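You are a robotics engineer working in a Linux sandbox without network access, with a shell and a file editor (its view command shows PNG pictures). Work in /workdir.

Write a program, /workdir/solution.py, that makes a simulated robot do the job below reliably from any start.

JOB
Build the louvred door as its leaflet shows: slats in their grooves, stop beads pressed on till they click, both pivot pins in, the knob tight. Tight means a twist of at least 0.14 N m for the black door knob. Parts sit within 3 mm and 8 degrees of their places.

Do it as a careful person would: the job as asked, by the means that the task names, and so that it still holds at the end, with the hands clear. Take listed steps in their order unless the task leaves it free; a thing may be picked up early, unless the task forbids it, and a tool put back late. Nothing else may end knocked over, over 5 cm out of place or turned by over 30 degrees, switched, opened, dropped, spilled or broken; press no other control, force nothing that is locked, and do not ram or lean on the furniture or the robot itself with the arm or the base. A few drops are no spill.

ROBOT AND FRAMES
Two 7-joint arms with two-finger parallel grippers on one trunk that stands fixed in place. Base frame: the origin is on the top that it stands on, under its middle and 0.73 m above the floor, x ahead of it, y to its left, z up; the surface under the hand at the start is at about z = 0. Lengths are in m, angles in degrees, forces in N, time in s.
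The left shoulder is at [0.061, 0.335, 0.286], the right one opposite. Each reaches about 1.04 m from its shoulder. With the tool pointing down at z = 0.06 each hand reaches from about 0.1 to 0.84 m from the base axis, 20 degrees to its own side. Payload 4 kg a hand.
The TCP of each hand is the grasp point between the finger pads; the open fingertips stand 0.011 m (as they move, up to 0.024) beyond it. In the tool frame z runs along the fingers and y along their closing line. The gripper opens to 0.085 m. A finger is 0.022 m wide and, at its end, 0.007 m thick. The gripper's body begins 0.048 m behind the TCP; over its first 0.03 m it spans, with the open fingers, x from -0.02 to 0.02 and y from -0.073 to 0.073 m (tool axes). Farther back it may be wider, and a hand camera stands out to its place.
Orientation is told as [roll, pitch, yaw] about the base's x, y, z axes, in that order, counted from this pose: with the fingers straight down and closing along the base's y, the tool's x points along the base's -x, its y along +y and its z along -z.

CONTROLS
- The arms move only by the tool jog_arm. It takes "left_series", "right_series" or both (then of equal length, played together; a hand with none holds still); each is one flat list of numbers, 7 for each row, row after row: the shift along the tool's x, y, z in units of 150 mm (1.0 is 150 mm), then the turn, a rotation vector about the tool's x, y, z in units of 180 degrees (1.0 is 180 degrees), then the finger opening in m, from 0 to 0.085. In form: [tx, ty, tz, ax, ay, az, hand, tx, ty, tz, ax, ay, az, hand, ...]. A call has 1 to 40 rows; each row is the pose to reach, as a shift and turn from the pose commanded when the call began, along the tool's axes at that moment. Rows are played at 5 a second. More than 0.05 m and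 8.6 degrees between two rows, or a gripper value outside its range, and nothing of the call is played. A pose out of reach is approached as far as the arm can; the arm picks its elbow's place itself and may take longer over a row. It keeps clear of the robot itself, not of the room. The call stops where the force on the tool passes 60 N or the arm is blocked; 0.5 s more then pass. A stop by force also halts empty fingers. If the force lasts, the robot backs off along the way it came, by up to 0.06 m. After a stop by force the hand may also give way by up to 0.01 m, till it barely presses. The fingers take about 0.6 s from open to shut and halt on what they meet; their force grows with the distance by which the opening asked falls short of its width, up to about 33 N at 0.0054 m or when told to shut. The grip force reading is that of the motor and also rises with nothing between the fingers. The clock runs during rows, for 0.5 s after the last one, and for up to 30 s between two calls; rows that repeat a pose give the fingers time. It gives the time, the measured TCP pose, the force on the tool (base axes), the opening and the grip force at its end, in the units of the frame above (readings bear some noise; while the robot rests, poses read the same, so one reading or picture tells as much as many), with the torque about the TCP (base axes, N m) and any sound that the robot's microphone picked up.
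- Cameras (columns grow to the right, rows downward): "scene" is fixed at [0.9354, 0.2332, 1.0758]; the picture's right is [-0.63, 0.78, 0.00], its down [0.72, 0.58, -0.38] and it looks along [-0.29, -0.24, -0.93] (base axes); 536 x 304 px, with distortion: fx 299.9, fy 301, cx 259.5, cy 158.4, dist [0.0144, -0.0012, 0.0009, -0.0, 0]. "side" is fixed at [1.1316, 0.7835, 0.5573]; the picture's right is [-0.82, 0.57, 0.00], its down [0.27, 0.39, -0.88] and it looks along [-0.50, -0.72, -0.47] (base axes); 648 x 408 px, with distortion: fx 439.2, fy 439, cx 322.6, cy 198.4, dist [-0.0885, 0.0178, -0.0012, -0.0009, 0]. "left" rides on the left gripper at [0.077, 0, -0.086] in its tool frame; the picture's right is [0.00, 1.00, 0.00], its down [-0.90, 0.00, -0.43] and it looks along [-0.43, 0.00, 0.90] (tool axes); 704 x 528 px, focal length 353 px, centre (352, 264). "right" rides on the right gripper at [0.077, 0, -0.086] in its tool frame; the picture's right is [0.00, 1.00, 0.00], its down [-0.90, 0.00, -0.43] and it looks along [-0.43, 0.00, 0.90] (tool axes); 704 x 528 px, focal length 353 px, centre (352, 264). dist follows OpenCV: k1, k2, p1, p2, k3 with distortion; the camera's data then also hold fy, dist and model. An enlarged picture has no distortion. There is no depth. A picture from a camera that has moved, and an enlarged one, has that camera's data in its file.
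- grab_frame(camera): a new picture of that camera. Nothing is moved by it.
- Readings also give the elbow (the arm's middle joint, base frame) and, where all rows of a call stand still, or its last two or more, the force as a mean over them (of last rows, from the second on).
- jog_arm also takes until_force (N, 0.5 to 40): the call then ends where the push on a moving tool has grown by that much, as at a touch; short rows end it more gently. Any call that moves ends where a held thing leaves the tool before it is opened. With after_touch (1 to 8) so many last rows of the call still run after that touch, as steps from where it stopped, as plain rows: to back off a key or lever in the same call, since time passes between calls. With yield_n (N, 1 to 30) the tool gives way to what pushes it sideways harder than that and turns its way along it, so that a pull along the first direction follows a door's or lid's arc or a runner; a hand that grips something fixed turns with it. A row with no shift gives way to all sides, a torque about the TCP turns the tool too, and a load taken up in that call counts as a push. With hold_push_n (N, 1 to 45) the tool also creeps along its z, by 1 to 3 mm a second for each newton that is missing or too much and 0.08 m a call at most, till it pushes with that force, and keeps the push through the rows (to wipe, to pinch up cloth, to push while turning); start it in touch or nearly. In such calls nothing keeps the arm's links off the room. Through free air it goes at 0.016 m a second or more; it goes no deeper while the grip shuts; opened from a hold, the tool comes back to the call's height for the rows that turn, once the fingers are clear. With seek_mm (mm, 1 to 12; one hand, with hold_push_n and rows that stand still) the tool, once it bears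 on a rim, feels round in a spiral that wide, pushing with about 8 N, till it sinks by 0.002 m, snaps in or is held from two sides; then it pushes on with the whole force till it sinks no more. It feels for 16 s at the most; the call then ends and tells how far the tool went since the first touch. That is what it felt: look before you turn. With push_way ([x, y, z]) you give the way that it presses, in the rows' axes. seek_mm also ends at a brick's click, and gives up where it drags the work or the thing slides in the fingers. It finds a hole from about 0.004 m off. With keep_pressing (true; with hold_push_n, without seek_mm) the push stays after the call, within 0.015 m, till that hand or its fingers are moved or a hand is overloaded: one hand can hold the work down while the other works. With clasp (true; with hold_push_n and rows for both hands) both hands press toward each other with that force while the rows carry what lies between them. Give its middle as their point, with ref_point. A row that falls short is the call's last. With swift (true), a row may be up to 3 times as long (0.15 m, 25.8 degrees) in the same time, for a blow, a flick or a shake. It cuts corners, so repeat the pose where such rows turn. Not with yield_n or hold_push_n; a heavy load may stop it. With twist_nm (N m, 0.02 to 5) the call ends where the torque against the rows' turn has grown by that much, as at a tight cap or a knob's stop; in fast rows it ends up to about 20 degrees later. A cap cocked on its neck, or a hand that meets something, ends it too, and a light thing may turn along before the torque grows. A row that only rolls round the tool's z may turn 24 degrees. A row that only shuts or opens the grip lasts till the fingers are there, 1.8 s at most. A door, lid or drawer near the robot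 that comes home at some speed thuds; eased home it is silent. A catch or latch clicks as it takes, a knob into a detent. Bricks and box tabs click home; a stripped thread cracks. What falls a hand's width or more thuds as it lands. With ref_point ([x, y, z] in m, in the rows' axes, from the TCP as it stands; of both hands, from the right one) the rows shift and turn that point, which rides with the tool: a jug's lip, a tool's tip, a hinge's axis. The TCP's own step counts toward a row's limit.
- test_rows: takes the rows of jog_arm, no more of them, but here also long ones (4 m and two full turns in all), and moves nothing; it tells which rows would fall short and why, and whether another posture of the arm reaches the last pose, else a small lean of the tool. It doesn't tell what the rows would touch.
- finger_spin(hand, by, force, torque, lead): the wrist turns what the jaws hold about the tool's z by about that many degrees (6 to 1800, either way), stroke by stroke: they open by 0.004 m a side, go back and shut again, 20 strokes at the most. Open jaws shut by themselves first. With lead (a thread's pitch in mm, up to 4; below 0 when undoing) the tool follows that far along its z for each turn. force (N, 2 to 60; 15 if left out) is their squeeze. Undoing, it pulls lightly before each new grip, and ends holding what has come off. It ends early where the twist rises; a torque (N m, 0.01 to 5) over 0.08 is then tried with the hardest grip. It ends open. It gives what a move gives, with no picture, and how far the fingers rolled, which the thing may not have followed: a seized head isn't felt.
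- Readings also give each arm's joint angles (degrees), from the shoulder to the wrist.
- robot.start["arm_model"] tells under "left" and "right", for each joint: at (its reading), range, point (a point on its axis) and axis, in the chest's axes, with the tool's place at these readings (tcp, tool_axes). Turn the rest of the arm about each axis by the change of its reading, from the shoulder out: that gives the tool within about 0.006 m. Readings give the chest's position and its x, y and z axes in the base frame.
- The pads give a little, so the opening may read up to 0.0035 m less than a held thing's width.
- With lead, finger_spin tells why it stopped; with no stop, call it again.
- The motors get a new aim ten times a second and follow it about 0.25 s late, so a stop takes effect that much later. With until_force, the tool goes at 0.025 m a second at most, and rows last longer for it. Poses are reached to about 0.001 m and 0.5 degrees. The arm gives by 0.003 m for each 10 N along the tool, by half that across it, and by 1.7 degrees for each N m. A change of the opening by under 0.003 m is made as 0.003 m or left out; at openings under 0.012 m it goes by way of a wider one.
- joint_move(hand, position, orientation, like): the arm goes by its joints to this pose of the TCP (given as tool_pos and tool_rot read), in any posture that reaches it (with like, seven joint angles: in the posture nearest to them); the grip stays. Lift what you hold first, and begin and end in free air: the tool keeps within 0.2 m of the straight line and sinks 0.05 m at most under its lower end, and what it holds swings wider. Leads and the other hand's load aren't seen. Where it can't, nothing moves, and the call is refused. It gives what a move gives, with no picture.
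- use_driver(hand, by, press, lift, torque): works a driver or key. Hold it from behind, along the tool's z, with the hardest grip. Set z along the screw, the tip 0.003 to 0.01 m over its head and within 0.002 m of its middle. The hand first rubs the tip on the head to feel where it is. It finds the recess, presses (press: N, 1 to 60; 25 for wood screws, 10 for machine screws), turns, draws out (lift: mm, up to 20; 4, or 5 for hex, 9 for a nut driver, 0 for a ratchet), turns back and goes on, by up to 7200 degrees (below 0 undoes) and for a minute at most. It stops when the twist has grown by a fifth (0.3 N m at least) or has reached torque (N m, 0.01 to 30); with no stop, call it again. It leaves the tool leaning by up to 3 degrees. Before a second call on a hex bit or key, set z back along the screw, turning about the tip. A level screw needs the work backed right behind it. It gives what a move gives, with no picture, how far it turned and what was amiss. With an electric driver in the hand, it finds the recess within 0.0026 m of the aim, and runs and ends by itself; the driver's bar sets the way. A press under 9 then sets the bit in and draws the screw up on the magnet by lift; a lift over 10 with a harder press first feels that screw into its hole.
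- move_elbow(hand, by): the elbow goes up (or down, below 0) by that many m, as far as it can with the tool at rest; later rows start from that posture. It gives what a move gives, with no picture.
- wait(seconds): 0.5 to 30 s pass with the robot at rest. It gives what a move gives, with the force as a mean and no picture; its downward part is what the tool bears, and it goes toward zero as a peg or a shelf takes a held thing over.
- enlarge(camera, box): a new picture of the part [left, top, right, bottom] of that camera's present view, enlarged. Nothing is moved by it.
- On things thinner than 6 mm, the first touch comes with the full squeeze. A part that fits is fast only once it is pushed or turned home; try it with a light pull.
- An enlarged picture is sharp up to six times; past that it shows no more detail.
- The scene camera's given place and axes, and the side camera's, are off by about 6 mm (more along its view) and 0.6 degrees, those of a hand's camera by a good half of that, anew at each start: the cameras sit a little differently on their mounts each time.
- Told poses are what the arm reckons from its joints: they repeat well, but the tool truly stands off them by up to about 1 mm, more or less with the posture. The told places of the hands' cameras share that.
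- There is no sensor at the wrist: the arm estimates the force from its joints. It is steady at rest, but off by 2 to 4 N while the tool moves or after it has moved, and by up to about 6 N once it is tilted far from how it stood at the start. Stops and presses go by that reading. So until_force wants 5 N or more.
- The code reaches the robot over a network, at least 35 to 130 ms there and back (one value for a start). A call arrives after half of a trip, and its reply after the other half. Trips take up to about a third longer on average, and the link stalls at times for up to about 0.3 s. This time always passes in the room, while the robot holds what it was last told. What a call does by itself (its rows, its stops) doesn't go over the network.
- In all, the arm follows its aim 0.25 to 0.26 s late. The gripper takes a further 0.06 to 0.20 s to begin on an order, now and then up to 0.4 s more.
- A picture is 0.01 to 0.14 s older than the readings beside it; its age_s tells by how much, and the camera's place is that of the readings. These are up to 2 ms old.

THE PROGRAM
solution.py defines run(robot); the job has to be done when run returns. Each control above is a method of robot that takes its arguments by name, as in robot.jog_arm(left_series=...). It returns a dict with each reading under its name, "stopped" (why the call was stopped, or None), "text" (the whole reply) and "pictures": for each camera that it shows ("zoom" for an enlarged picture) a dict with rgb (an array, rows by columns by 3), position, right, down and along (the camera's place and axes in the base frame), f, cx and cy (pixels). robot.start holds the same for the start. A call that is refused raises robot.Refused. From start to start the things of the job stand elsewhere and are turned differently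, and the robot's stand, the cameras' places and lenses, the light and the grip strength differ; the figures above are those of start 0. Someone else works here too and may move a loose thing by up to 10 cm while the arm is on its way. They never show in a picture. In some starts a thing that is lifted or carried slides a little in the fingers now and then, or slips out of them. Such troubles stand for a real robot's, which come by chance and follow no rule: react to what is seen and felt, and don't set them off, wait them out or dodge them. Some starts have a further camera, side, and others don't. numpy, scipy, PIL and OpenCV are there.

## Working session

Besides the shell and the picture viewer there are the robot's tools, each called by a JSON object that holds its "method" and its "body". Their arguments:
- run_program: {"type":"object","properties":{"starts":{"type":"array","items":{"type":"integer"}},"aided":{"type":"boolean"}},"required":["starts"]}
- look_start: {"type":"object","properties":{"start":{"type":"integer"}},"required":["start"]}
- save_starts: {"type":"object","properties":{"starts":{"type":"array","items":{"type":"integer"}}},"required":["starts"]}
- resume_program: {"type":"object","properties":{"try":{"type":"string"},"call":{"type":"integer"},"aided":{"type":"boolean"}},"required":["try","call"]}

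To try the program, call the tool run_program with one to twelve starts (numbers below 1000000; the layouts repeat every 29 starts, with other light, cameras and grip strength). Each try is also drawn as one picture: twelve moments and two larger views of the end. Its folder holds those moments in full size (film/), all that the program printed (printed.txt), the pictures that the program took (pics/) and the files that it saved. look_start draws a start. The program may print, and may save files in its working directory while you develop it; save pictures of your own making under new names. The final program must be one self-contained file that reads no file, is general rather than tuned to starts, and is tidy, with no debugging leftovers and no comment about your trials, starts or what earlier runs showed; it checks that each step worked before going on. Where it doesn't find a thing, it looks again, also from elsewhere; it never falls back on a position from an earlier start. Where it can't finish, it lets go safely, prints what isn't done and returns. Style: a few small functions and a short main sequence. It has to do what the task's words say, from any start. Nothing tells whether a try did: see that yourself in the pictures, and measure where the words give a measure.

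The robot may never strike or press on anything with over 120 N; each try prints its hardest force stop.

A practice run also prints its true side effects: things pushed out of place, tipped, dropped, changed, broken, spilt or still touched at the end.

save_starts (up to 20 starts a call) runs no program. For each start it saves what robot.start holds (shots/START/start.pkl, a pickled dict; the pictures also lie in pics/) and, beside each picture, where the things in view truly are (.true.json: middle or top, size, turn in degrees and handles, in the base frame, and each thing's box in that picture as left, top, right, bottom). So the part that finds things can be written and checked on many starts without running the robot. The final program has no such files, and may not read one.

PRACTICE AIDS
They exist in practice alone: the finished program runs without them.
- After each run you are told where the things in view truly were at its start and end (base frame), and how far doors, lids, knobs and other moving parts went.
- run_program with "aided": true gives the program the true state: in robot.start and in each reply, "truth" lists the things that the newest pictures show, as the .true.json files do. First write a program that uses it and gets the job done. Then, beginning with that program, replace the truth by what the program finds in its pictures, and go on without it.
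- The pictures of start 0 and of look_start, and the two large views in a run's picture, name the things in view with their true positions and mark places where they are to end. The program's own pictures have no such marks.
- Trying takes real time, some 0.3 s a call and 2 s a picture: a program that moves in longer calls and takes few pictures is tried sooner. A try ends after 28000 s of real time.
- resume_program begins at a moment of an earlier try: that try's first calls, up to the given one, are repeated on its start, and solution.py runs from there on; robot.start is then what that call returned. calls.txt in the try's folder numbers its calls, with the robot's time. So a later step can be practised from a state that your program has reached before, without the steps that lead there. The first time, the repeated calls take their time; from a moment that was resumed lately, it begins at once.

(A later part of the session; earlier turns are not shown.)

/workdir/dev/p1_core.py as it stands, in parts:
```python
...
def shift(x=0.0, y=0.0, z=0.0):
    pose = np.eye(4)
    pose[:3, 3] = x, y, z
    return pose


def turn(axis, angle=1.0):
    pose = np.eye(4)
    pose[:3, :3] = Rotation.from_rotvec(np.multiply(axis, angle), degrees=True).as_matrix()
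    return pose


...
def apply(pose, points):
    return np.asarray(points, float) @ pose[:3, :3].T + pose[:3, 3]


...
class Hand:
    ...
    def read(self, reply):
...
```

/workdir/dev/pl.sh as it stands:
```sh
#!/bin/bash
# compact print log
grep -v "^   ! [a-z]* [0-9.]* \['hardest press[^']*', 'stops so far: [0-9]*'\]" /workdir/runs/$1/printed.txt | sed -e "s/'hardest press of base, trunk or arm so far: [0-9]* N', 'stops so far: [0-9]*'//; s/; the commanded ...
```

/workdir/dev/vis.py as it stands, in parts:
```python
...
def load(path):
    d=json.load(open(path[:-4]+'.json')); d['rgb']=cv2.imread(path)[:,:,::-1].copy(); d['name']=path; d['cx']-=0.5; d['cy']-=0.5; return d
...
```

{"method": "run_program", "body": {"starts": [0,1,5,6]}}

```text
start 0: the program ran to its end; ended at 2619 s after 1371 calls; force stops 0; side effects: none; picture: runs/019_start0/film.png
truly, at the start (base frame, m): white louvre slat middle [0.555, -0.196, 0.028], turned 180.0 degrees; white louvre slat middle [0.555, -0.226, 0.028], turned 180.0 degrees; white louvre slat middle [0.555, -0.256, 0.028], turned 180.0 degrees; white louvre slat middle [0.555, -0.286, 0.028], turned 180.0 degrees; white louvre slat middle [0.555, -0.316, 0.028], turned 180.0 degrees; white louvre slat middle [0.555, -0.346, 0.028], turned 180.0 degrees; white louvre slat middle [0.555, 0.316, 0.028], turned 180.0 degrees; white louvre slat middle [0.555, 0.346, 0.028], turned 180.0 degrees; white louvre slat middle [0.555, 0.376, 0.028], turned 180.0 degrees; white louvre slat middle [0.555, 0.406, 0.028], turned 180.0 degrees; white louvre slat middle [0.555, 0.436, 0.028], turned 180.0 degrees; white louvre slat middle [0.555, 0.466, 0.028], turned 180.0 degrees; pivot pin middle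 [0.691, -0.274, 0.029], turned 0.0 degrees; pivot pin middle [0.691, 0.394, 0.029], turned 180.0 degrees; green stop bead middle [0.765, -0.26, 0.025], turned 90.0 degrees; green stop bead middle [0.765, -0.065, 0.025], turned 90.0 degrees
truly, at the end (base frame, m): white louvre slat middle [0.585, -0.097, 0.043], turned 90.0 degrees; white louvre slat middle [0.538, -0.196, 0.028], turned -177.0 degrees; white louvre slat middle [0.585, -0.049, 0.043], turned 90.0 degrees; white louvre slat middle [0.556, -0.275, 0.038], turned -177.0 degrees; white louvre slat middle [0.556, -0.302, 0.038], turned -177.0 degrees; white louvre slat middle [0.556, -0.346, 0.028], turned -177.0 degrees; white louvre slat middle [0.557, 0.294, 0.021], turned 90.0 degrees; white louvre slat middle [0.584, 0.095, 0.043], turned 90.0 degrees; white louvre slat middle [0.584, 0.119, 0.043], turned 90.0 degrees; white louvre slat middle [0.584, 0.143, 0.043], turned -90.0 degrees; white louvre slat middle [0.518, 0.007, 0.063], turned 162.0 degrees; white louvre slat middle [0.584, 0.167, 0.043], turned 90.0 degrees; pivot pin middle [0.72, -0.185, 0.021], turned 28.0 degrees; pivot pin middle [0.675, 0.28, 0.041], turned -34.0 degrees; green stop bead middle [0.668, -0.037, 0.066], turned 90.0 degrees; green stop bead middle [0.502, -0.037, 0.072], turned 90.0 degrees
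0] False
== press_pins [''] 2465.2
door [-0.5  -0.89  0.03  0.    0.    0.15] 0.98
pin [-14.79  -0.11  -0.85   0.     1.06  -0.4 ] 0.55
door [ 0.27 -0.46  0.02 -0.    0.   -0.18] 0.98
pin [-0.8   0.02 -0.    0.   -0.02 -0.03] 0.05
GAVE UP a pivot pin is not in its hole
park left [-20.5, 29.8, -5.5, 78.3, 3.1, 71.8, 14.7] False
park right [-0.6, 26.6, 4.6, 83.6, -2.2, 69.7, 5.1] False
park left [-20.6, 30.2, -5.5, 77.8, 2.9, 72.3, 14.9] False
park right [-1.0, 27.0, 4.6, 82.9, -2.5, 70.4, 5.6] False
KEEP pins 2489.9
== fit_knob ['', ''] 2489.9
elbow [43.4, 66.4, 50.0, 34.0, -30.2, 52.3, -112.8] [36.5, 63.1, 19.2, 33.2, 4.4, 50.1, -124.7] 2498.1
door [-0. -0.  0. -0.  0. -0.] 0.0
search knob 272.47 24.03 [272.24 -23.11  15.35 179.39  -5.27   2.84] 0.9
park right [-9.3, 27.6, -8.4, 82.3, 3.9, 70.7, 0.5] False
pick knob [-1.31 -1.89  0.01 -0.42 -0.01] 0.11
a knob is not where it was; trying again
park left [-20.2, 30.2, -4.9, 77.4, 2.7, 72.6, 15.2] False
park right [-8.9, 27.2, -8.3, 83.1, 4.2, 69.9, 0.0] False
== fit_knob ['', ''] 2536.8
elbow [38.3, 64.3, 27.6, 31.7, -5.3, 51.6, -121.5] [35.2, 63.6, 14.3, 31.4, 9.3, 51.6, -126.2] 2543.1
door [-0. -0.  0. -0.  0. -0.] 0.0
search knob 273.58 23.43 [327.08 -50.42  15.25 165.52  68.56   1.61] 0.92
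park right [-11.5, 27.6, -11.9, 83.1, 5.5, 69.8, -0.9] False
pick knob [-1.28 -0.26 -0.12 -0.1  -0.67] 0.97
grip 16.8 [ 0.74  0.27  0.33 -0.1   0.    0.23]
   ! right 2583.4 ['the right upper arm leant on something, up to 35 N', 'stopped in row 15 (right hand): the arm was blocked (upper arm on something outside); the commanded pose is now the measured one'] [-0.4 -1.8  0.3] [-59.3, 69.4, -67.4, 107.7, -25.7, 36.4, 103.4]
the right hand was stopped: stopped in row 15 (right hand): the arm was blocked (upper arm on something outside); the commanded pose is now the measured one; trying again
park right [1.3, 26.8, 8.1, 83.4, -4.0, 70.0, 7.2] False
park left [-18.7, 29.8, -2.6, 77.8, 1.5, 72.4, 16.3] False
== fit_knob ['', ''] 2602.6
a place is out of the right arm's reach; trying again
park left [-18.7, 29.9, -2.6, 78.1, 1.5, 72.0, 16.3] False
park right [1.4, 26.8, 8.1, 83.3, -4.0, 70.1, 7.1] False
== fit_knob ['', ''] 2608.5
GAVE UP a place is out of the right arm's reach
park left [-19.1, 29.8, -2.7, 78.3, 1.1, 71.7, 16.7] False
park right [1.7, 26.6, 8.2, 83.7, -3.6, 69.6, 6.8] False
The door is built.
park left [-18.7, 29.9, -2.6, 78.1, 1.5, 72.0, 16.3] False
park right [1.4, 26.8, 8.1, 83.3, -4.0, 70.1, 7.1] False

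start 1: the program ran to its end; ended at 1708 s after 797 calls; force stops 0; side effects: none; picture: runs/019_start1/film.png
truly, at the start (base frame, m): white louvre slat middle [0.505, -0.246, 0.028], turned -180.0 degrees; white louvre slat middle [0.505, -0.276, 0.028], turned -180.0 degrees; white louvre slat middle [0.505, -0.306, 0.028], turned -180.0 degrees; white louvre slat middle [0.505, -0.336, 0.028], turned -180.0 degrees; white louvre slat middle [0.505, -0.366, 0.028], turned -180.0 degrees; white louvre slat middle [0.505, -0.396, 0.028], turned -180.0 degrees; white louvre slat middle [0.505, 0.266, 0.028], turned -180.0 degrees; white louvre slat middle [0.505, 0.296, 0.028], turned -180.0 degrees; white louvre slat middle [0.505, 0.326, 0.028], turned -180.0 degrees; white louvre slat middle [0.505, 0.356, 0.028], turned -180.0 degrees; white louvre slat middle [0.505, 0.386, 0.028], turned -180.0 degrees; white louvre slat middle [0.505, 0.416, 0.028], turned -180.0 degrees; pivot pin middle [0.641, -0.324, 0.029], turned 0.0 degrees; pivot pin middle [0.641, 0.344, 0.029], turned 180.0 degrees; green stop bead middle [0.715, -0.31, 0.025], turned 90.0 degrees; green stop bead middle [0.715, -0.115, 0.025], turned 90.0 degrees
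truly, at the end (base frame, m): white louvre slat middle [0.535, -0.146, 0.043], turned 90.0 degrees; white louvre slat middle [0.535, -0.122, 0.043], turned 90.0 degrees; white louvre slat middle [0.535, -0.098, 0.043], turned 90.0 degrees; white louvre slat middle [0.536, -0.074, 0.043], turned 90.0 degrees; white louvre slat middle [0.534, -0.05, 0.043], turned 90.0 degrees; white louvre slat middle [0.535, -0.026, 0.043], turned 90.0 degrees; white louvre slat middle [0.536, 0.046, 0.043], turned 90.0 degrees; white louvre slat middle [0.535, 0.07, 0.043], turned 90.0 degrees; white louvre slat middle [0.534, 0.094, 0.043], turned 90.0 degrees; white louvre slat middle [0.535, 0.118, 0.043], turned 90.0 degrees; white louvre slat middle [0.535, 0.142, 0.043], turned 90.0 degrees; white louvre slat middle [0.57, 0.453, 0.003], turned -95.0 degrees; pivot pin middle [0.633, -0.285, 0.025], turned 151.0 degrees; pivot pin middle [0.625, 0.23, 0.041], turned -172.0 degrees; green stop bead middle [0.618, -0.085, 0.066], turned -90.0 degrees; green stop bead middle [0.452, -0.086, 0.066], turned 90.0 degrees
t [-7.6, 21.2, 4.1, 92.0, -1.5, 66.8, 11.9] False
== press_pins [''] 1358.8
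door [-0.44  0.14  0.03  0.    0.    0.19] 0.91
pin [-11.41  -0.03  -0.69  -0.    -0.59   0.51] 0.39
a pivot pin is not in its hole; trying again
park left [-12.3, 21.9, 1.1, 91.1, -0.3, 67.2, 13.4] False
park right [-7.3, 21.7, 4.1, 91.5, -1.2, 67.3, 11.6] False
== press_pins [''] 1372.0
door [-0.76  0.18  0.02  0.    0.    0.13] 0.93
pin [-11.17  -0.32  -0.56   0.    -0.27   1.12] 0.43
door [-0.8   0.12  0.04 -0.   -0.    0.22] 0.98
pin [-0.17 -0.13  0.   -0.    0.01  0.26] 0.07
GAVE UP a pivot pin is not in its hole
park left [-11.7, 21.7, 1.8, 91.1, -0.5, 67.2, 13.5] False
park right [-6.9, 21.5, 5.2, 91.5, -2.1, 67.3, 12.6] False
park left [-12.1, 21.9, 1.7, 91.1, -1.0, 67.0, 14.0] False
park right [-6.7, 21.1, 5.2, 92.2, -1.9, 66.3, 12.4] False
KEEP pins 1396.6
== fit_knob ['', ''] 1396.6
door [-0.43  0.21  0.24  0.   -0.    0.13] 0.98
search knob 187.86 7.5 [187.45  -7.47  26.88   2.46   2.65  86.77] 0.93
park right [-3.5, 21.3, 10.3, 92.3, -4.3, 66.7, 14.8] False
pick knob [ 0.19 -0.22 -0.2  -0.11 -0.01] 1.0
grip 31.3 [ 0.45  0.43 -0.54  0.01  0.   -0.01]
DROPPED knob 71 0
dropped; trying again
park left [-11.3, 21.9, 2.2, 90.9, -0.7, 67.3, 13.3] False
park right [-3.1, 21.3, 10.3, 92.0, -3.9, 67.0, 14.2] False
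== fit_knob ['', ''] 1454.7
elbow [37.0, 58.5, 29.2, 32.5, -19.2, 79.1, -112.1] [34.4, 57.9, 18.7, 32.2, -9.8, 78.4, -114.9] 1460.8
door [-0.33  0.02  0.01 -0.    0.    0.19] 0.98
search knob 187.65 7.09 [188.53  -9.    26.51   0.24   3.18  72.73] 0.93
park right [-7.6, 21.6, 4.7, 91.8, -2.2, 66.7, 13.1] False
pick knob [ 0.03 -0.01  0.28  0.03 -0.29] 1.0
grip 31.5 [ 0.39 -0.37 -0.27 -0.04  0.3   0.19]
held [-0.15  0.15  0.05  0.05 -0.55 -0.  ] 0.85 31.5
door [-0.36  0.17 -0.01 -0.01 -0.    0.11] 0.98
on [ 0.25 -0.01  4.94  0.3   0.1   0.21] [-1.8  3.   6. ]
knob [-0.53  0.13  4.72 -0.48  0.73  0.  ] 0.68
door [-0.01  0.1  -0.08  0.03  0.    0.09] 0.97
['time: 1566.7', 'fingers rolled: 720.0', 'strokes: 5'] [ 0.72  0.65 -1.92]
['time: 1626.1', 'fingers rolled: 720.0', 'strokes: 5'] [-0.09  0.3  -2.81]
['time: 1695.0', 'fingers rolled: 684.0', 'strokes: 6', 'stopped: the twist at the wrist rose to the torque asked for'] [ 0.18  0.83 -3.31]
knob [-0.39  0.31 -1.32 -0.78  0.66  0.  ] 0.67
door [ 0.17  0.29 -0.16  0.04  0.    0.14] 0.96
The door is built.
park left [-8.0, 21.9, 7.3, 91.0, -3.0, 67.4, 16.1] False
park right [-7.1, 21.2, 4.7, 92.1, -1.7, 66.4, 12.5] False

start 5: the program ran to its end; ended at 2250 s after 1047 calls; force stops 0; side effects: none; picture: runs/019_start5/film.png
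truly, at the start (base frame, m): white louvre slat middle [0.555, -0.296, 0.028], turned 180.0 degrees; white louvre slat middle [0.555, -0.326, 0.028], turned 180.0 degrees; white louvre slat middle [0.555, -0.356, 0.028], turned 180.0 degrees; white louvre slat middle [0.555, -0.386, 0.028], turned 180.0 degrees; white louvre slat middle [0.555, -0.416, 0.028], turned 180.0 degrees; white louvre slat middle [0.555, -0.446, 0.028], turned 180.0 degrees; white louvre slat middle [0.555, 0.216, 0.028], turned 180.0 degrees; white louvre slat middle [0.555, 0.246, 0.028], turned 180.0 degrees; white louvre slat middle [0.555, 0.276, 0.028], turned 180.0 degrees; white louvre slat middle [0.555, 0.306, 0.028], turned 180.0 degrees; white louvre slat middle [0.555, 0.336, 0.028], turned 180.0 degrees; white louvre slat middle [0.555, 0.366, 0.028], turned 180.0 degrees; pivot pin middle [0.691, -0.374, 0.029], turned 0.0 degrees; pivot pin middle [0.691, 0.294, 0.029], turned 180.0 degrees; green stop bead middle [0.765, -0.36, 0.025], turned 90.0 degrees; green stop bead middle [0.765, -0.165, 0.025], turned 90.0 degrees
truly, at the end (base frame, m): white louvre slat middle [0.554, -0.274, 0.021], turned 90.0 degrees; white louvre slat middle [0.585, -0.197, 0.043], turned 90.0 degrees; white louvre slat middle [0.584, -0.173, 0.043], turned 90.0 degrees; white louvre slat middle [0.584, -0.149, 0.043], turned 90.0 degrees; white louvre slat middle [0.584, -0.077, 0.043], turned 90.0 degrees; white louvre slat middle [0.585, -0.125, 0.043], turned 90.0 degrees; white louvre slat middle [0.585, -0.005, 0.043], turned 90.0 degrees; white louvre slat middle [0.584, 0.019, 0.043], turned 90.0 degrees; white louvre slat middle [0.557, 0.207, 0.025], turned -89.0 degrees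; white louvre slat middle [0.584, 0.067, 0.043], turned 90.0 degrees; white louvre slat middle [0.584, 0.091, 0.043], turned 90.0 degrees; white louvre slat middle [0.585, 0.115, 0.043], turned 90.0 degrees; pivot pin middle [0.657, -0.329, 0.021], turned -109.0 degrees; pivot pin middle [0.675, 0.178, 0.041], turned 5.0 degrees; green stop bead middle [0.667, -0.137, 0.066], turned 90.0 degrees; green stop bead middle [0.501, -0.137, 0.066], turned 90.0 degrees
se
pick knob [ 1.37  5.21 -0.   -0.11  0.04] 0.1
a knob is not where it was; trying again
park left [-6.0, 27.1, 0.0, 82.6, 0.1, 70.4, 5.6] False
park right [-8.9, 28.7, 10.1, 80.2, -5.2, 71.5, 19.0] False
== fit_knob ['', ''] 1928.9
elbow [23.2, 64.4, 38.2, 25.3, -30.3, 69.6, -98.6] [21.2, 63.7, 27.5, 24.9, -19.7, 68.6, -101.0] 1934.9
door [-0.73 -0.6  -0.   -0.   -0.   -0.14] 0.63
search knob 282.63 97.44 [ 255.41 -186.65   16.43  164.85   68.15   -3.33] 0.9
park right [-6.6, 29.3, 13.8, 79.3, -7.0, 72.5, 20.9] False
pick knob [ 0.05 -0.57 -0.66 -0.09  0.12] 1.0
grip 17.2 [-0.03 -0.13 -0.08 -0.04  0.    0.07]
DROPPED knob 73 1
dropped; trying again
park left [-6.3, 26.9, -0.2, 82.9, -0.1, 70.1, 6.1] False
park right [-9.0, 29.0, 10.1, 80.0, -5.3, 71.6, 19.3] False
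== fit_knob ['', ''] 1974.4
elbow [16.2, 59.4, 31.4, 32.4, -26.8, 71.7, -90.0] [13.6, 58.7, 20.7, 32.1, -16.7, 70.6, -93.0] 1981.0
door [-0.53 -0.38  0.08 -0.   -0.   -0.13] 0.75
search knob 256.41 187.31 [ 267.99 -301.54   16.78  157.81   78.9     1.  ] 0.91
park right [-12.2, 28.8, 5.4, 80.2, -3.2, 70.9, 17.7] False
pick knob [ 0.33 -0.87 -1.03 -0.09 -0.19] 1.0
grip 17.6 [ 0.8  -0.27 -0.37  0.17  0.1  -0.21]
taken 31.5 [ 0.2 -0.9  1.8]
park right [-3.3, 29.7, 19.6, 79.6, -10.0, 72.7, 23.4] False
elbow [49.0, 40.1, 28.9, 63.2, -18.6, 80.9, -23.4] [43.9, 38.9, 18.1, 63.0, -11.7, 79.7, -27.8] 2044.6
held [ 0.47  0.29 -3.77  1.34 -1.58  0.  ] 0.79 31.5
door [-0.47 -0.25  0.29  0.02 -0.   -0.22] 0.96
on [-0.79 -0.48  8.54  0.12  0.19 -0.11] [ 0.4 -2.4  5. ]
   ! left 2055.0 ['the left tool went since the first touch: [-0.003, -0.0013, -0.0062]', 'stopped in row 3 (left hand): it sank and bears again, or is held from two sides; the commanded pose is now the measured one'] [ 1.7 -2.8  1.3] [42.4, 55.3, 16.3, 56.2, -13.3, 69.6, -28.5]
on [ 1.68  0.5   2.33 -0.58  0.89  0.3 ] [ 1.7 -2.8  1.3]
knob [-2.11 -0.65  3.09 -0.04  0.78 -0.  ] 0.62
door [-0.62 -0.71  0.14  0.02 -0.   -0.26] 0.95
['time: 2110.1', 'fingers rolled: 720.0', 'strokes: 5'] [ 0.53 -0.28 -2.13]
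['time: 2169.8', 'fingers rolled: 720.0', 'strokes: 5'] [ 0.91 -0.12 -2.73]
['time: 2237.2', 'fingers rolled: 682.0', 'strokes: 6', 'stopped: the twist at the wrist rose to the torque asked for'] [-0.35 -0.61 -3.03]
knob [-1.7  -0.53 -3.12  0.07  0.62 -0.  ] 0.62
door [-0.43 -0.58 -0.42  0.02 -0.01 -0.23] 0.94
The door is built.
park left [-2.3, 26.9, 5.9, 83.3, -2.9, 70.1, 8.3] False
park right [-3.3, 29.3, 19.4, 80.3, -9.9, 71.8, 23.3] False

start 6: the program ran to its end; ended at 2051 s after 929 calls; force stops 0; side effects: none; picture: runs/019_start6/film.png
truly, at the start (base frame, m): white louvre slat middle [0.605, -0.296, 0.028], turned -178.0 degrees; white louvre slat middle [0.605, -0.326, 0.028], turned -178.0 degrees; white louvre slat middle [0.605, -0.356, 0.028], turned -178.0 degrees; white louvre slat middle [0.605, -0.386, 0.028], turned -178.0 degrees; white louvre slat middle [0.605, -0.416, 0.028], turned -178.0 degrees; white louvre slat middle [0.605, -0.446, 0.028], turned -178.0 degrees; white louvre slat middle [0.605, 0.216, 0.028], turned -178.0 degrees; white louvre slat middle [0.605, 0.246, 0.028], turned -178.0 degrees; white louvre slat middle [0.605, 0.276, 0.028], turned -178.0 degrees; white louvre slat middle [0.605, 0.306, 0.028], turned -178.0 degrees; white louvre slat middle [0.605, 0.336, 0.028], turned -178.0 degrees; white louvre slat middle [0.605, 0.366, 0.028], turned -178.0 degrees; pivot pin middle [0.741, -0.374, 0.029], turned 0.0 degrees; pivot pin middle [0.741, 0.294, 0.029], turned 180.0 degrees; green stop bead middle [0.815, -0.36, 0.025], turned 90.0 degrees; green stop bead middle [0.815, -0.165, 0.025], turned 90.0 degrees
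truly, at the end (base frame, m): white louvre slat middle [0.634, -0.197, 0.043], turned 90.0 degrees; white louvre slat middle [0.635, -0.173, 0.043], turned 90.0 degrees; white louvre slat middle [0.633, -0.149, 0.043], turned 90.0 degrees; white louvre slat middle [0.634, -0.125, 0.043], turned 90.0 degrees; white louvre slat middle [0.634, -0.101, 0.043], turned 90.0 degrees; white louvre slat middle [0.634, -0.077, 0.043], turned 90.0 degrees; white louvre slat middle [0.634, -0.005, 0.043], turned 90.0 degrees; white louvre slat middle [0.634, 0.019, 0.043], turned 90.0 degrees; white louvre slat middle [0.634, 0.043, 0.043], turned 90.0 degrees; white louvre slat middle [0.634, 0.067, 0.043], turned 90.0 degrees; white louvre slat middle [0.635, 0.091, 0.043], turned 90.0 degrees; white louvre slat middle [0.634, 0.115, 0.043], turned 90.0 degrees; pivot pin middle [0.683, -0.302, 0.021], turned 115.0 degrees; pivot pin middle [0.715, 0.241, 0.021], turned 23.0 degrees; green stop bead middle [0.551, -0.137, 0.066], turned 90.0 degrees; green stop bead middle [0.763, -0.151, 0.018], turned 89.0 degrees
.8, 71.4, 2.9, 74.7, 3.3] False
park right [-12.3, 36.0, 3.0, 67.3, -1.8, 76.9, 15.4] False
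park right [-12.2, 35.8, 3.0, 67.6, -1.8, 76.7, 15.2] False
== press_pins [''] 1696.2
door [-0.74 -0.64  0.03  0.    0.    0.02] 0.98
pin [-0.77 -0.02  0.   -0.   -0.12  0.05] 0.17
a pivot pin is not in its hole; trying again
park left [-10.0, 34.1, -8.6, 71.3, 5.1, 74.8, 1.8] False
park right [-12.2, 35.6, 3.0, 67.9, -1.8, 76.6, 15.2] False
== press_pins [''] 1708.9
door [-0.55 -0.73  0.04  0.    0.    0.01] 0.98
pin [-0.92  0.01  0.   -0.   -0.05 -0.01] 0.15
GAVE UP a pivot pin is not in its hole
park left [-12.2, 34.6, -12.4, 70.7, 7.2, 75.7, 0.2] False
park right [-12.2, 35.5, 3.1, 68.2, -1.9, 76.2, 15.0] False
park left [-12.4, 34.3, -12.5, 71.5, 7.1, 74.8, 0.3] False
park right [-12.2, 35.5, 3.0, 68.3, -1.8, 76.1, 15.4] False
KEEP pins 1726.8
== fit_knob ['', ''] 1726.8
door [-0.81 -0.61  1.04 -0.01 -0.    0.08] 0.73
search knob -28.42 329.52 [ -29.72 -330.06   28.37 -125.23  125.18    1.57] 0.9
park right [-12.5, 35.7, 2.2, 67.8, -1.0, 76.6, 14.9] False
pick knob [ 0.06  0.46 -0.92  0.02 -0.02] 0.97
grip 17.6 [-0.47 -0.44  0.25  0.22  0.1  -0.28]
DROPPED knob 74 10
dropped; trying again
park left [-12.3, 34.5, -12.3, 71.1, 7.0, 75.1, 0.1] False
park right [-12.8, 35.9, 2.0, 67.5, -1.3, 76.9, 14.8] False
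== fit_knob ['', ''] 1776.3
door [-0.99 -0.45  0.35 -0.    0.    0.02] 0.74
search knob -28.14 329.58 [ -29.23 -319.8    27.79 -126.91  126.97   -3.11] 0.88
park right [-13.0, 35.6, 1.5, 68.0, -0.9, 76.5, 14.2] False
pick knob [ 0.34  0.21 -0.57 -0.06 -0.05] 0.97
grip 16.6 [ 0.28 -0.66 -0.58  0.35 -0.1   0.04]
taken 32.0 [ 0.9 -1.1 -1.9]
park right [-13.0, 35.5, 1.2, 68.0, -0.5, 76.4, 14.1] False
held [-0.07 -0.04 -2.55 -0.31 -0.45 -0.  ] 0.82 32.0
door [-0.47 -0.65  0.3   0.03 -0.   -0.02] 0.98
on [ 1.28 -0.24  3.55 -0.07 -0.1  -0.11] [-3.3  0.4  5.5]
knob [-1.26 -0.36  3.83 -0.27  0.59 -0.  ] 0.6
door [-0.21 -0.43  0.14  0.02 -0.   -0.04] 0.97
['time: 1910.7', 'fingers rolled: 720.0', 'strokes: 5'] [-0.41 -0.18 -1.04]
['time: 1970.7', 'fingers rolled: 720.0', 'strokes: 5'] [-0.69 -0.44 -2.44]
['time: 2038.3', 'fingers rolled: 684.0', 'strokes: 6', 'stopped: the twist at the wrist rose to the torque asked for'] [-0.55  0.01 -3.34]
knob [-1.28 -0.82 -1.82  0.01  0.5   0.  ] 0.62
door [-0.42 -0.98  0.11  0.01 -0.    0.02] 0.96
The door is built.
park left [-3.4, 33.2, 3.7, 71.9, -2.2, 74.8, 7.0] False
park right [-13.4, 35.5, 1.0, 68.2, -0.9, 76.2, 14.4] False
```

```bash
cd /workdir; cat > dev/rl.sh <<'EOF'
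#!/bin/bash
# recovery log
dev/pl.sh $1 ${2:-120} | grep -v '^pick slat\|^ends\|^door\|^in \|^home\|^park\|^elbow\|^pegs\|^light\|^pressed\|^dropped\|^==\|^KEEP\|mount\|^\[.time\|^knob' | sed -e 's/^grip \([0-9.]*\).*/g\1/; s/; trying again//; s/  */ /g; s/^search //; s/pivot //; s/stop bead/bead/' | awk '/^g[0-9]/{printf "%s ",$0;next}{print}'
EOF
chmod +x dev/rl.sh; dev/rl.sh 019_start0 | head -130
```

```text
g6.1 DROPPED slat 70 17
slat 0 230 [-28.05 234.33 21.67 117.57 -0.03 -0.51] 0.78
g6.1 slat 0 230 [-28.56 234.22 20.61 115.97 -0.16 -0.36] 0.74
g6.1 DROPPED slat 75 15
slat 0 230 [-28.55 300.55 37.55 0.06 -0.14 0.47] 1.0
g6.1 slat 0 230 [-28.49 234.3 20.86 116.26 0.01 -0.57] 0.75
g6.1 DROPPED slat 49 3
slat 0 230 [-30.98 357.99 23.83 88.45 0.01 0.01] 0.97
g38.1 taken 6.1 [-0.1 -0.6 3.6]
regrip [ 1.99 0.06 -1.98 1.05 0.05 0.19] 0.93
g6.1 slat 0 230 [-28.47 234.03 20.75 116.36 0.11 0.07] 0.71
a slat is not where it was
slat 0 230 [-28.43 233.83 21.03 116.67 -0.02 0.07] 0.74
g6.1 DROPPED slat 73 1
slat 0 230 [-35.53 403.78 28.89 8.93 -0.6 -0.34] 0.94
g6.1 slat 0 230 [-28.33 233.97 20.51 115.99 0.18 -0.21] 0.68
a slat is lost or cannot be gripped
slat 0 230 [-28.25 233.99 20.89 116.35 0.31 -0.42] 0.72
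a slat is lost or cannot be gripped
slat 0 230 [-28.33 233.81 20.75 116.34 0.28 -0.39] 0.69
a slat is lost or cannot be gripped
slat 0 230 [-28.23 233.83 21.07 116.16 0.24 -0.31] 0.73
GAVE UP a slat is lost or cannot be gripped
slat 0 230 [-28.24 233.75 21.16 116.53 0.28 -0.19] 0.73
a slat is lost or cannot be gripped
slat 0 230 [-28.17 233.95 20.66 116.43 0.46 -0.6 ] 0.72
a slat is lost or cannot be gripped
slat 0 230 [-170.38 211.57 21.57 109.17 -109.98 -30.7 ] 0.8
g0.0 the fingers missed a slat
slat 0 230 [-28.3 233.77 21.28 116.52 0.05 0.16] 0.71
GAVE UP a slat is lost or cannot be gripped
g6.1 DROPPED slat 53 9
slat 0 230 [ -28.52 -248.44 37.6 -0.17 0.09 0.47] 0.92
g6.1 g6.1 DROPPED slat 49 21
slat 0 230 [ -27.28 -266.01 37.5 0.1 0.01 0.32] 0.99
g6.1 a slat slid in the fingers
 ! right 783.6 ["stopped in row 7 (right hand): the force on the tool changed by as much as was asked] [ 1.2 -0.4 0.6
slat 0 230 [ -31.83 -256.49 27.37 -0.28 -0.01 0.07] 0.89
g6.1 a slat slid in the fingers
slat 0 230 [ -32.41 -255.92 27.28 0.06 -0.07 0.07] 0.93
g6.1 GAVE UP a slat caught on its grooves
 ! right 874.5 ["stopped in row 7 (right hand): the force on the tool changed by as much as was asked] [-1.6 -1.3 0.6
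g6.1 a slat caught on its grooves
 ! right 906.0 ["stopped in row 7 (right hand): the force on the tool changed by as much as was asked] [ 0. -0.1 -0.8
slat 0 230 [ -35.28 -256.34 27.16 -0.05 0.03 0.28] 0.92
g6.1 a slat caught on its grooves
slat 0 230 [ -31.59 -316.24 27.61 -0.1 -0.04 0.03] 0.96
g6.1 g6.1 DROPPED slat 81 9
slat 0 230 [ -35.79 -256.09 27.41 0.03 0.13 0.05] 0.91
g6.1 a slat caught on its grooves
slat 0 230 [ -37.97 -256.03 27.59 -0.17 -0.1 0.03] 0.89
g6.1 a slat caught on its grooves
slat 0 230 [ -39.49 -256.19 27.02 -0.29 0.07 -0.05] 0.92
g6.1 GAVE UP a slat caught on its grooves
 ! right 1144.4 ["stopped in row 7 (right hand): the force on the tool changed by as much as was asked] [-0.8 0.4 1.
g6.1 DROPPED slat 59 15
slat 0 230 [ -40.84 -256.69 26.86 0.04 -0.1 0.33] 0.89
g6.1 the right hand fell short of its goal
slat 0 230 [ -41.35 -256.22 26.66 -0.05 0.14 0.02] 0.91
g6.1 the right hand fell short of its goal
 ! right 1259.4 ["stopped in row 7 (right hand): the force on the tool changed by as much as was asked] [-0.9 -0.3 -1.
slat 0 230 [ -43.62 -256.3 27.78 0.05 0.1 0.08] 0.92
g6.1 GAVE UP the right hand fell short of its goal
 ! right 1308.7 ["stopped in row 7 (right hand): the force on the tool changed by as much as was asked] [-2. -1.4 -1.
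g6.1 the right hand fell short of its goal
slat 0 230 [ -45.51 -256.22 27.37 -0.15 0.09 -0.25] 0.91
g6.1 the right hand fell short of its goal
slat 0 230 [ -45.78 -256.75 27.58 0.13 -0.04 -0.37] 0.92
g6.1 the right hand fell short of its goal
slat 0 230 [ -45.89 -256.46 27.61 -0.23 -0.06 -0.52] 0.91
g6.1 GAVE UP a slat caught on its grooves
 ! right 1489.3 ["stopped in row 7 (right hand): the force on the tool changed by as much as was asked] [-1.9 -0.5 -1.
knob 170.0 80.0 [272.47 -24.03 14.98 129.77 122.79 -0.06] 0.9
pick bead [-0.65 -0.6 0.23 0.03 0.84] 0.99
g24.3  ! left 1546.5 ['heard: thud'] [1.9 0.9 1.7] [7.0, 61.2, -22.6, 41.6, 21.5, 75.1, 67.5]
DROPPED bead 83 30
bead 130 180 [146.04 109.38 19.91 11.67 -10.29 -82.89] 0.92
pick bead [-0.75 -0.59 -0.03 0. 0.45] 0.99
g24.0 held [-0.07 1.05 0.01 -1.11 -0. -0.02] 0.98 24.0
lies [ 0.19 -1.68 0.31 -0.09 -0.29 0.4 ] 1.0 True 
bead 130 180 [146. 109.42 19.91 13.4 -12.09 -82.74] 0.91
a bead is lost or cannot be gripped
bead 130 180 [145.78 109.13 19.15 11.71 -10.9 -82.84] 0.9
a bead is lost or cannot be gripped
bead 130 180 [145.81 109.33 19.86 11.59 -10.28 -82.9 ] 0.92
a bead is lost or cannot be gripped
bead 130 180 [145.72 109.19 19.22 11.5 -10.33 -82.87] 0.89
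GAVE UP a bead is lost or cannot be gripped
pick bead [-0.12 0.26 -0.31 0.04 -2.2 ] 0.92
g25.3 DROPPED bead 75 14
bead 130 180 [ 175.22 -115.32 24.76 -2.38 -2.73 99.77] 0.92
pick bead [-0.65 -0.25 -0.43 0.04 -1.8 ] 0.97
g25.3 held [-0.1 0.39 0.9 -1.09 0.36 0.08] 0.99 25.3
 ! right 1805.5 ['the right tool went since the first touch: [-0.0034, 0.001, 0.0004]', 'stopped in row 3 (right hand)
lies [ 1.17 1.95 5.77 -0.11 -0.24 -0.13] 0.98 False 
lies [ 1.42 1.16 6.07 0.04 -0.27 -0.08] 0.99 False 
a bead is not home
bead 130 180 [146.87 47.52 48.62 20.69 -5.52 -81.93] 0.21
bead 0 100 [-84.32 -94.62 70.68 -0.06 0.36 90.14] 0.93
pick bead [ 0.15 -0.29 0.32 -0.21 -0.74] 0.97
g24.0 held [ 0.1 0.66 0.21 -0.15 -0.23 -0.09] 0.99 24.0
 ! right 1895.6 ['the right tool went since the first touch: [-0.0035, -0.0022, -0.0028]', 'stopped in row 3 (right ha
lies [-1.65 2.13 6.05 -0.17 -0.39 0.09] 0.98 False 
lies [-1.47 2.01 5.88 -0.42 -0.1 0.03] 0.99 False 
a bead is not home
bead 130 180 [149.18 57.15 37.35 121.08 -98.67 -40.35] 0.3
bead 0 100 [-84.82 -97.38 71.38 1.12 1.23 90.08] 0.95
pick bead [-0.03 0.04 -0.11 -0.08 -1.1 ] 0.99
g24.0 held [-0.03 0.1 -0.13 -3. 0.29 0.04] 1.0 24.0
 ! right 1988.9 ['the right tool went since the first touch: [-0.0002, 0.0011, -0.0016]'] [-0.8 6.3 7.4] [22.4, 45.3
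lies [ 0.32 0.09 6.28 -0.46 -0.2 0.1 ] 0.99 False 
lies [ 0.58 -0.22 6.1 -0.36 -0.14 0.13] 0.99 False 
GAVE UP a bead is not home
pick bead [ 0.08 0.4 0.29 -0.03 -2.2 ] 0.98
g24.3 DROPPED bead 65 3
bead 130 180 [ 189.68 -316.04 25.72 -2.85 -4.68 88.61] 0.87
pick bead [-0.35 0.69 -0.19 0. 1.25] 0.99
g24.3 held [-0.14 1.3 0.07 1.49 -0. 0.02] 0.97 24.3
lies [ 1.02 0.46 0.9 -0.27 -0.83 -0.11] 0.99 True 
pick pin [-0.81 -0.51 0.17 -0.07 -0.03] 0.91
g17.6 DROPPED pin 57 7
pin 100 300 [101.22 331.74 23.46 -29.9 -9.42 -74.38] 0.91
pick pin [-0.19 -0.56 0.93 -0.02 -0.01] 0.94
g17.6 pin [-14.76 -0.06 -0.97 0. 1.04 -0.16] 0.57
pick pin [-0.06 0.22 0.51 0.02 -0.09] 0.8
g17.6 DROPPED pin 84 19
pin 100 300 [ 20.39 -407.39 36.67 -10.35 -8.3 4.84] 0.36
pin 180 380 [ 31.38 -362.26 28.65 -13.81 12.61 175.68] 0.32
pin -20 330 [ 135.08 -267.9 26.22 0.51 2.42 96.08] 0.33
pin 160 130 [ 105.09 -338.21 23.03 20.76 -8.63 84.59] 0.0
```

```bash
cd /workdir; for r in 1 5 6; do echo "### $r"; dev/rl.sh 019_start$r 100 | grep -v "^pick\|^held\|^lies.*True\|^on \|^regrip\|lost or cannot be gripped$" | sed -e 's/^\(g[0-9.]* \)*//' | grep -v "^held" | awk '{k=substr($0,1,22)} k!=p{print} {p=k}' | head -64; done
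```

```text
### 1
DROPPED slat 67 1
slat 0 230 [-31.32 285.57 28.14 0.05 -0.02 -0.04] 0.94
DROPPED slat 72 0
slat 0 230 [-32.66 314.56 28.84 6.62 -0.29 -0.13] 0.96
DROPPED slat 53 0
slat 0 230 [-28.62 345.57 28.65 -0.26 -0.24 -0.09] 0.95
DROPPED slat 83 2
slat 0 230 [-22.79 293.66 34.15 -1.79 -0.42 -0.15] 0.0
slat 0 100 [ 7.4 91.21 82.27 113.57 0.42 -0.1 ] 0.42
slat 0 380 [-30.52 455.11 4.05 87.03 -5.28 -4.98] 0.99
the fingers missed a slat
slat 0 230 [ 35.34 444.32 4.12 78.29 -4. -4.22] 0.91
slat 0 230 [ 35.24 442.55 6.09 77.65 -4.46 -4.21] 0.89
DROPPED slat 82 2
slat 0 230 [ -29.38 -256.53 28.37 -0.14 0.19 0.04] 0.95
knob 170.0 80.0 [187.86 -7.5 27.33 -1.54 -0.04 44.99] 0.9
 ! left 609.7 ['heard: thud'] [-0.2 0.3 1.6] [10.0, 62.5, -22.8, 39.2, 20.5, 79.8, 65.6]
DROPPED bead 79 0
bead 130 180 [177.23 125.1 26.31 2.63 -2.09 -91.41] 0.8
DROPPED bead 54 4
bead 130 180 [178.21 315.33 25.88 -0.25 -0.85 -88.97] 0.9
DROPPED bead 49 11
bead 130 180 [ 170.49 -117.8 25.64 -0.06 1.02 91.5 ] 0.84
DROPPED bead 68 23
bead 130 180 [ 169.08 -292.81 24.89 -0.12 0.81 -89.76] 0.94
DROPPED pin 79 17
pin 100 300 [104.96 331.71 29.61 -15.73 1.02 -90.26] 0.6
pin 180 380 [106.53 331.25 30.47 3.76 -12.52 -94.85] 0.64
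a pin is not where it was
pin 100 300 [105.04 331.39 29.08 -16.41 2.27 -90.98] 0.61
a pin met the rim of its hole
 ! left 1017.6 ["stopped in row 7 (left hand): the force on the tool changed by as much as was ask
pin 100 300 [104.49 335.15 29.38 -0.87 -1.84 -89.83] 0.87
pin [-12.38 -0.09 -0.39 0. 0.95 -0.21] 0.44
DROPPED pin 71 38
pin 100 300 [ -81.37 -341.31 25.87 -19.02 2.97 -84.24] 0.24
pin 180 380 [ 68.98 -215.8 55.78 -4.48 -17.57 1.95] 0.21
pin -20 330 [ -84.5 -262.16 25.73 -8.47 -23.02 -81.94] 0.21
pin 160 130 [ 51.27 54.79 62.54 -6.06 -29.27 -169.76] 0.32
pin 100 300 [ 25.89 -261.75 26.31 -29.02 -9.01 -84.81] 0.3
pin 180 380 [ 104.87 -221.55 64.85 18.04 -5.87 -174.93] 0.21
pin -20 330 [ 24.99 -262.87 19.23 -7.56 15.47 -88.01] 0.29
pin 160 130 [ 56.82 48.87 68.29 1.9 28.57 -176.34] 0.38
pin 100 300 [ -75.53 -371.99 34. -14.09 -10.61 91.48] 0.21
pin 180 380 [ 103.85 -205.97 60.71 11.11 -10.49 98.74] 0.27
pin -20 330 [ 66.45 -142.35 57.35 -12.82 -7.94 -91.1 ] 0.23
pin 160 130 [ 40.44 -14.73 86.89 -25.26 -0.25 -175.11] 0.53
pin [-11.41 -0.03 -0.69 -0. -0.59 0.51] 0.39
a pin is not in its hole
pin [-11.17 -0.32 -0.56 0. -0.27 1.12] 0.43
pin [-0.17 -0.13 0. -0. 0.01 0.26] 0.07
GAVE UP a pin is not in its hole
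knob 187.86 7.5 [187.45 -7.47 26.88 2.46 2.65 86.77] 0.93
DROPPED knob 71 0
knob 187.65 7.09 [188.53 -9. 26.51 0.24 3.18 72.73] 0.93
The door is built.
### 5
DROPPED slat 55 27
slat 0 230 [-27.65 261.75 26.27 89.15 -0. 0.28] 1.0
the fingers missed a slat
 ! left 146.3 ['stopped in row 3 (left hand): the held thing left the tool] [1. 0.2 0.9] [9.2, 37
slat 0 230 [-28.11 258.92 27.15 86.98 0.1 0.26] 0.97
the fingers missed a slat
slat 0 230 [-28.58 253.02 25.79 88.92 0.88 0.51] 0.98
GAVE UP the fingers missed a slat
DROPPED slat 68 2
slat 0 230 [-32.17 345.63 28.45 -0.94 0.34 0.1 ] 0.92
DROPPED slat 59 1
slat 0 230 [-29.03 374.13 30.34 -0.87 0.32 0.04] 0.93
DROPPED slat 77 19
slat 0 230 [-28.39 388.55 39.12 -0.85 -0.19 0.1 ] 1.0
DROPPED slat 59 25
slat 0 230 [ 86.81 -169.28 61.15 65.13 -64.74 -71.7 ] 0.15
slat 0 100 [-9.78 50.97 70.77 50.15 1.22 0.19] 0.6
a slat is not where it was
slat 0 230 [ 90. -72.9 68.82 37.15 -35.86 -84.61] 0.31
slat 0 100 [ 2.49 29.03 69.88 48.42 0.61 0.02] 0.54
slat 0 380 [ -26.56 -225.74 28.79 29.51 0.03 -0.62] 0.81
a slat slid in the fingers
 ! right 537.5 ["stopped in row 6 (right hand): the force on the tool changed by as much as was as
slat 0 230 [ -30.51 -234.24 22.3 62.96 -0.11 0.08] 0.78
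slat 0 230 [ -30.55 -234.29 22.39 62.8 -0.29 0.24] 0.82
DROPPED slat 55 1
slat 0 230 [ -28.56 -316.13 28.5 0.08 -0.17 0.08] 0.95
slat 0 230 [ -30.57 -234.4 22.81 62.94 -0.22 0.2 ] 0.8
slat 0 230 [ -30.6 -234.27 22.47 63.02 -0.22 0.2 ] 0.81
DROPPED slat 67 40
slat 0 230 [ -30.58 -234.34 22.27 63. -0.19 0.22] 0.79
slat 0 230 [ -30.47 -234.29 22.41 63.08 -0.08 0.13] 0.82
slat 0 230 [ -30.71 -234.39 21.94 63.09 -0.18 0.1 ] 0.8
slat 0 230 [ -30.16 -234.23 22.23 63.03 -0.26 0.14] 0.8
slat 0 230 [ -30.26 -234.29 22.49 62.82 -0.13 0.04] 0.81
slat 0 230 [ -30.43 -234.37 22.4 62.91 -0.21 0.14] 0.81
slat 0 230 [ -30.31 -234.23 22. 63. -0.07 0.03] 0.82
slat 0 230 [ -26.47 -332.93 38.34 0.29 0.12 -1.13] 0.99
DROPPED slat 64 15
slat 0 230 [ -27.88 -315.66 34.99 -8.08 -4.34 -1.46] 0.97
knob 170.0 80.0 [ 281.34 -98.15 14.18 133.14 -118.56 4.15] 0.81
DROPPED bead 47 27
bead 130 180 [126.64 108.96 18.89 -4.82 5.07 -89.61] 0.88
bead 130 180 [126.67 108.89 18.56 4.66 4.72 90.19] 0.89
bead 130 180 [126.74 108.28 19.46 0.53 1.73 -89.87] 0.85
bead 130 180 [127.12 108.94 18.66 4.79 -4.82 -89.67] 0.86
bead 130 180 [127. 109.11 19.3 5.35 -4.85 -89.69] 0.84
DROPPED bead 69 5
bead 130 180 [ 175.13 -120.64 25.8 -0.95 0.16 89.38] 0.95
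DROPPED bead 52 10
bead 130 180 [ 174.01 -309.05 27.18 1.37 -0.58 88.63] 0.88
DROPPED pin 56 28
pin 100 300 [ -97.05 255.9 30.03 8.32 10.48 -102.75] 0.36
pin 180 380 [ 107.95 225.42 72.46 21.14 -8.41 -156.34] 0.24
pin -20 330 [-98.03 255.85 30.51 1.02 21.64 -96.49] 0.37
pin 160 130 [ 195.43 84.9 26.03 20.64 32.17 -173.92] 0.01
pin 100 300 [ 75.01 294.73 21.51 -1.32 14.52 -69.34] 0.89
pin [-11.62 -0.6 -0.17 0. 0.54 0.53] 0.57
DROPPED pin 54 30
pin 100 300 [ 26.42 -399.81 25.63 17.64 -16.75 83.05] 0.33
pin 180 380 [ 93.57 -299.29 33.63 -6.02 19.49 150.65] 0.25
pin -20 330 [ -83.56 -400.03 25.94 26.04 -10.61 85.45] 0.4
pin 160 130 [ -8.88 -203.01 84.47 4.26 1.82 -1.25] 0.23
pin 100 300 [ 26.12 -399.86 25.08 21.42 -13.3 83.83] 0.35
### 6
DROPPED slat 57 13
slat 0 230 [-29.22 267.75 37.39 0.26 0.3 -1.16] 0.98
DROPPED slat 67 2
slat 0 230 [-30.7 315.66 28.97 -0.19 0.14 0.12] 0.96
DROPPED slat 58 16
slat 0 230 [-29.36 329.7 38.12 -0.5 0.14 -0.7 ] 0.99
DROPPED slat 58 1
slat 0 230 [ -31.81 -255.78 28.29 -0.21 0.2 0.02] 0.91
DROPPED slat 60 1
slat 0 230 [ -29.5 -285.66 29.23 -0.15 -0.14 0.1 ] 0.94
DROPPED slat 50 7
slat 0 230 [ -30.5 -367.8 39.03 -0.12 0.07 0. ] 0.99
DROPPED slat 52 21
slat 0 230 [ -28.69 -376.24 28.86 -0.25 -0.55 0.32] 0.93
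knob 170.0 80.0 [ 51.47 131.21 53.46 60.39 65.87 -68.59] 0.07
knob 170 80 [ 101.42 -253.22 27.2 -0.97 0.82 47.59] 0.91
DROPPED knob 55 16
knob 102.85 252.5 [ 145.82 -248.08 27.31 -165.4 -68.54 3.16] 0.92
pick bead [ 0.15 -0.31 -0.04 0.02 0.15] 0.99
DROPPED bead 50 28
bead 130 180 [183.36 125.94 24.15 3.49 -2.35 -85.71] 0.89
lies [ 0.8 -0.53 1.91 0.24 -0.48 0. ] 1.0 False 
lies [ 0.45 -0.53 0.58 -0.07 -0.47 0.08] 1.0 False heard: snap
DROPPED bead 76 7
bead 130 180 [239.03 314.41 4.13 4.57 -3.38 -86.82] 0.85
bead 130 180 [238.69 314.12 4.28 4.56 -3.48 -86.72] 0.82
bead 130 180 [ 238.14 314.37 9.89 109.88 -104.28 -32.02] 0.83
DROPPED bead 63 26
bead 130 180 [ 127.66 -110.73 18.94 2.1 3.34 89.16] 0.82
bead 130 180 [ 127.58 -110.54 18.36 2.01 3.24 89.07] 0.89
bead 130 180 [ 127.67 -110.85 18.66 1.85 2.19 89.09] 0.85
bead 130 180 [ 127.46 -111.13 18.57 2.04 2.29 89.2 ] 0.88
DROPPED pin 77 34
pin 100 300 [ 83.86 258.89 27.04 12.45 -7.56 99.13] 0.27
pin 180 380 [150.73 571.91 68.28 6.61 -10.18 99.46] 0.24
pin -20 330 [ 79.4 258.13 29.44 0.71 -9.03 98.11] 0.25
pin 160 130 [ 48.44 41.88 62.32 0.21 -10.75 179.66] 0.47
pin 100 300 [ 83.5 258.92 25.66 9.06 -12.48 98.24] 0.29
pin 180 380 [151.03 570.31 71.02 -3.33 -34.29 94.52] 0.24
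pin -20 330 [ 73.53 189.39 74.84 10.98 -3.27 85.64] 0.27
pin 160 130 [ 48.72 42.18 63.1 2.36 -4.51 -179.66] 0.51
pin 100 300 [ 83.3 258.89 27.19 9.12 -11.05 98.82] 0.25
pin 180 380 [173.38 579.38 42.56 -7.62 -0.68 -0.92] 0.21
pin -20 330 [-103.39 210.36 72.81 -1.5 1.87 -1.47] 0.25
pin 160 130 [ 49.44 42.06 66.68 -1.43 -9.9 179.26] 0.49
DROPPED pin 59 29
pin 100 300 [ 25.92 -261.6 25.35 -64.83 24.11 -86.58] 0.27
pin 180 380 [ 24.25 -398.47 21.55 -38.66 -41.37 86.32] 0.02
pin -20 330 [ -96.61 -195.6 19.22 -17.36 25.62 -176.78] 0.22
pin 160 130 [ 106.4 -335.75 26.3 22.33 -8.45 85.72] 0.0
pin 100 300 [ 62.94 -248.09 19.37 -0.92 12.02 -138.42] 0.29
pin 180 380 [ 23.34 -398.21 20.19 36.29 40.25 84.41] 0.02
pin -20 330 [ -87.59 -196.45 68.66 -3.79 -38.73 -93.03] 0.34
pin 160 130 [ 20.28 -35.47 59.9 -17.26 -22.71 -167.68] 0.39
pin 100 300 [ 62.75 -247.36 18.4 -18.75 6.01 -133.37] 0.32
pin 180 380 [ 30.9 -282.67 34.92 3.36 -4.8 91.92] 0.15
pin -20 330 [ -89.14 -200.91 64.94 -2.23 -34.5 -31.91] 0.33
pin 160 130 [ 41.66 -33.61 69.65 36.16 11.28 2.11] 0.33
pin [-0.77 -0.02 0. -0. -0.12 0.05] 0.17
a pin is not in its hole
pin [-0.92 0.01 0. -0. -0.05 -0.01] 0.15
GAVE UP a pin is not in its hole
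knob -28.42 329.52 [ -29.72 -330.06 28.37 -125.23 125.18 1.57] 0.9
DROPPED knob 74 10
```

```bash
cd /workdir; cat > dev/fk.py <<'EOF'
exec(open('/workdir/dev/dv.py').read())
s0=pickle.load(open('/workdir/shots/0/start.pkl','rb'))
def fk(side,q):
    m=s0['arm_model'][side]; T=np.eye(4); pts=[]
    for at,p,a,qq in zip(m['at'],m['point'],m['axis'],q):
        p=np.array(p)*1000; pts.append(apply(T,p)); T=T@shift(*p)@turn(a,qq-at)@shift(*-p)
    pts.append(apply(T,np.array(m['tcp'])*1000))
    return np.array(pts)+np.array(s0['chest position'])*1000
if __name__=='__main__':
    for q in ([-59.3,69.4,-67.4,107.7,-25.7,36.4,103.4],[24.9,80.5,130.7,30.6,-123.5,109.8,-1.1],[26.3,70.2,95.4,35.0,-82.4,109.3,-79.3]):
        print(fk('right',q).round()[[1,3,5,7]].tolist())
    print(s0['arm_model']['right']['range'])
EOF
python dev/fk.py; python - <<'EOF'
import cv2,numpy as np
a=cv2.imread('/workdir/shots/0/pics/000_side.png') if __import__('os').path.exists('/workdir/shots/0/pics/000_side.png') else cv2.imread('/workdir/start0/pics/000_side.png')
cv2.imwrite('/workdir/m.png',cv2.resize(a,None,fx=2,fy=2))
EOF
grep -n "leant" runs/019_start*/printed.txt | cut -c1-220
```

```text
[[55.0, -333.0, 286.0], [252.0, -672.0, 440.0], [466.0, -485.0, 304.0], [529.0, -193.0, 223.0]]
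[[62.0, -335.0, 286.0], [444.0, -169.0, 351.0], [724.0, -177.0, 493.0], [768.0, -171.0, 187.0]]
[[62.0, -335.0, 286.0], [422.0, -165.0, 422.0], [716.0, -220.0, 520.0], [715.0, -221.0, 210.0]]
[[-175.0, 175.0], [-126.0, 126.0], [-175.0, 175.0], [2.0, 145.0], [-175.0, 175.0], [-117.0, 117.0], [-175.0, 175.0]]
runs/019_start0/printed.txt:632:   ! right 2583.4 ['the right upper arm leant on something, up to 35 N', 'stopped in row 15 (right hand): the arm was blocked (upper arm on something outside); the commanded pose is now th
```

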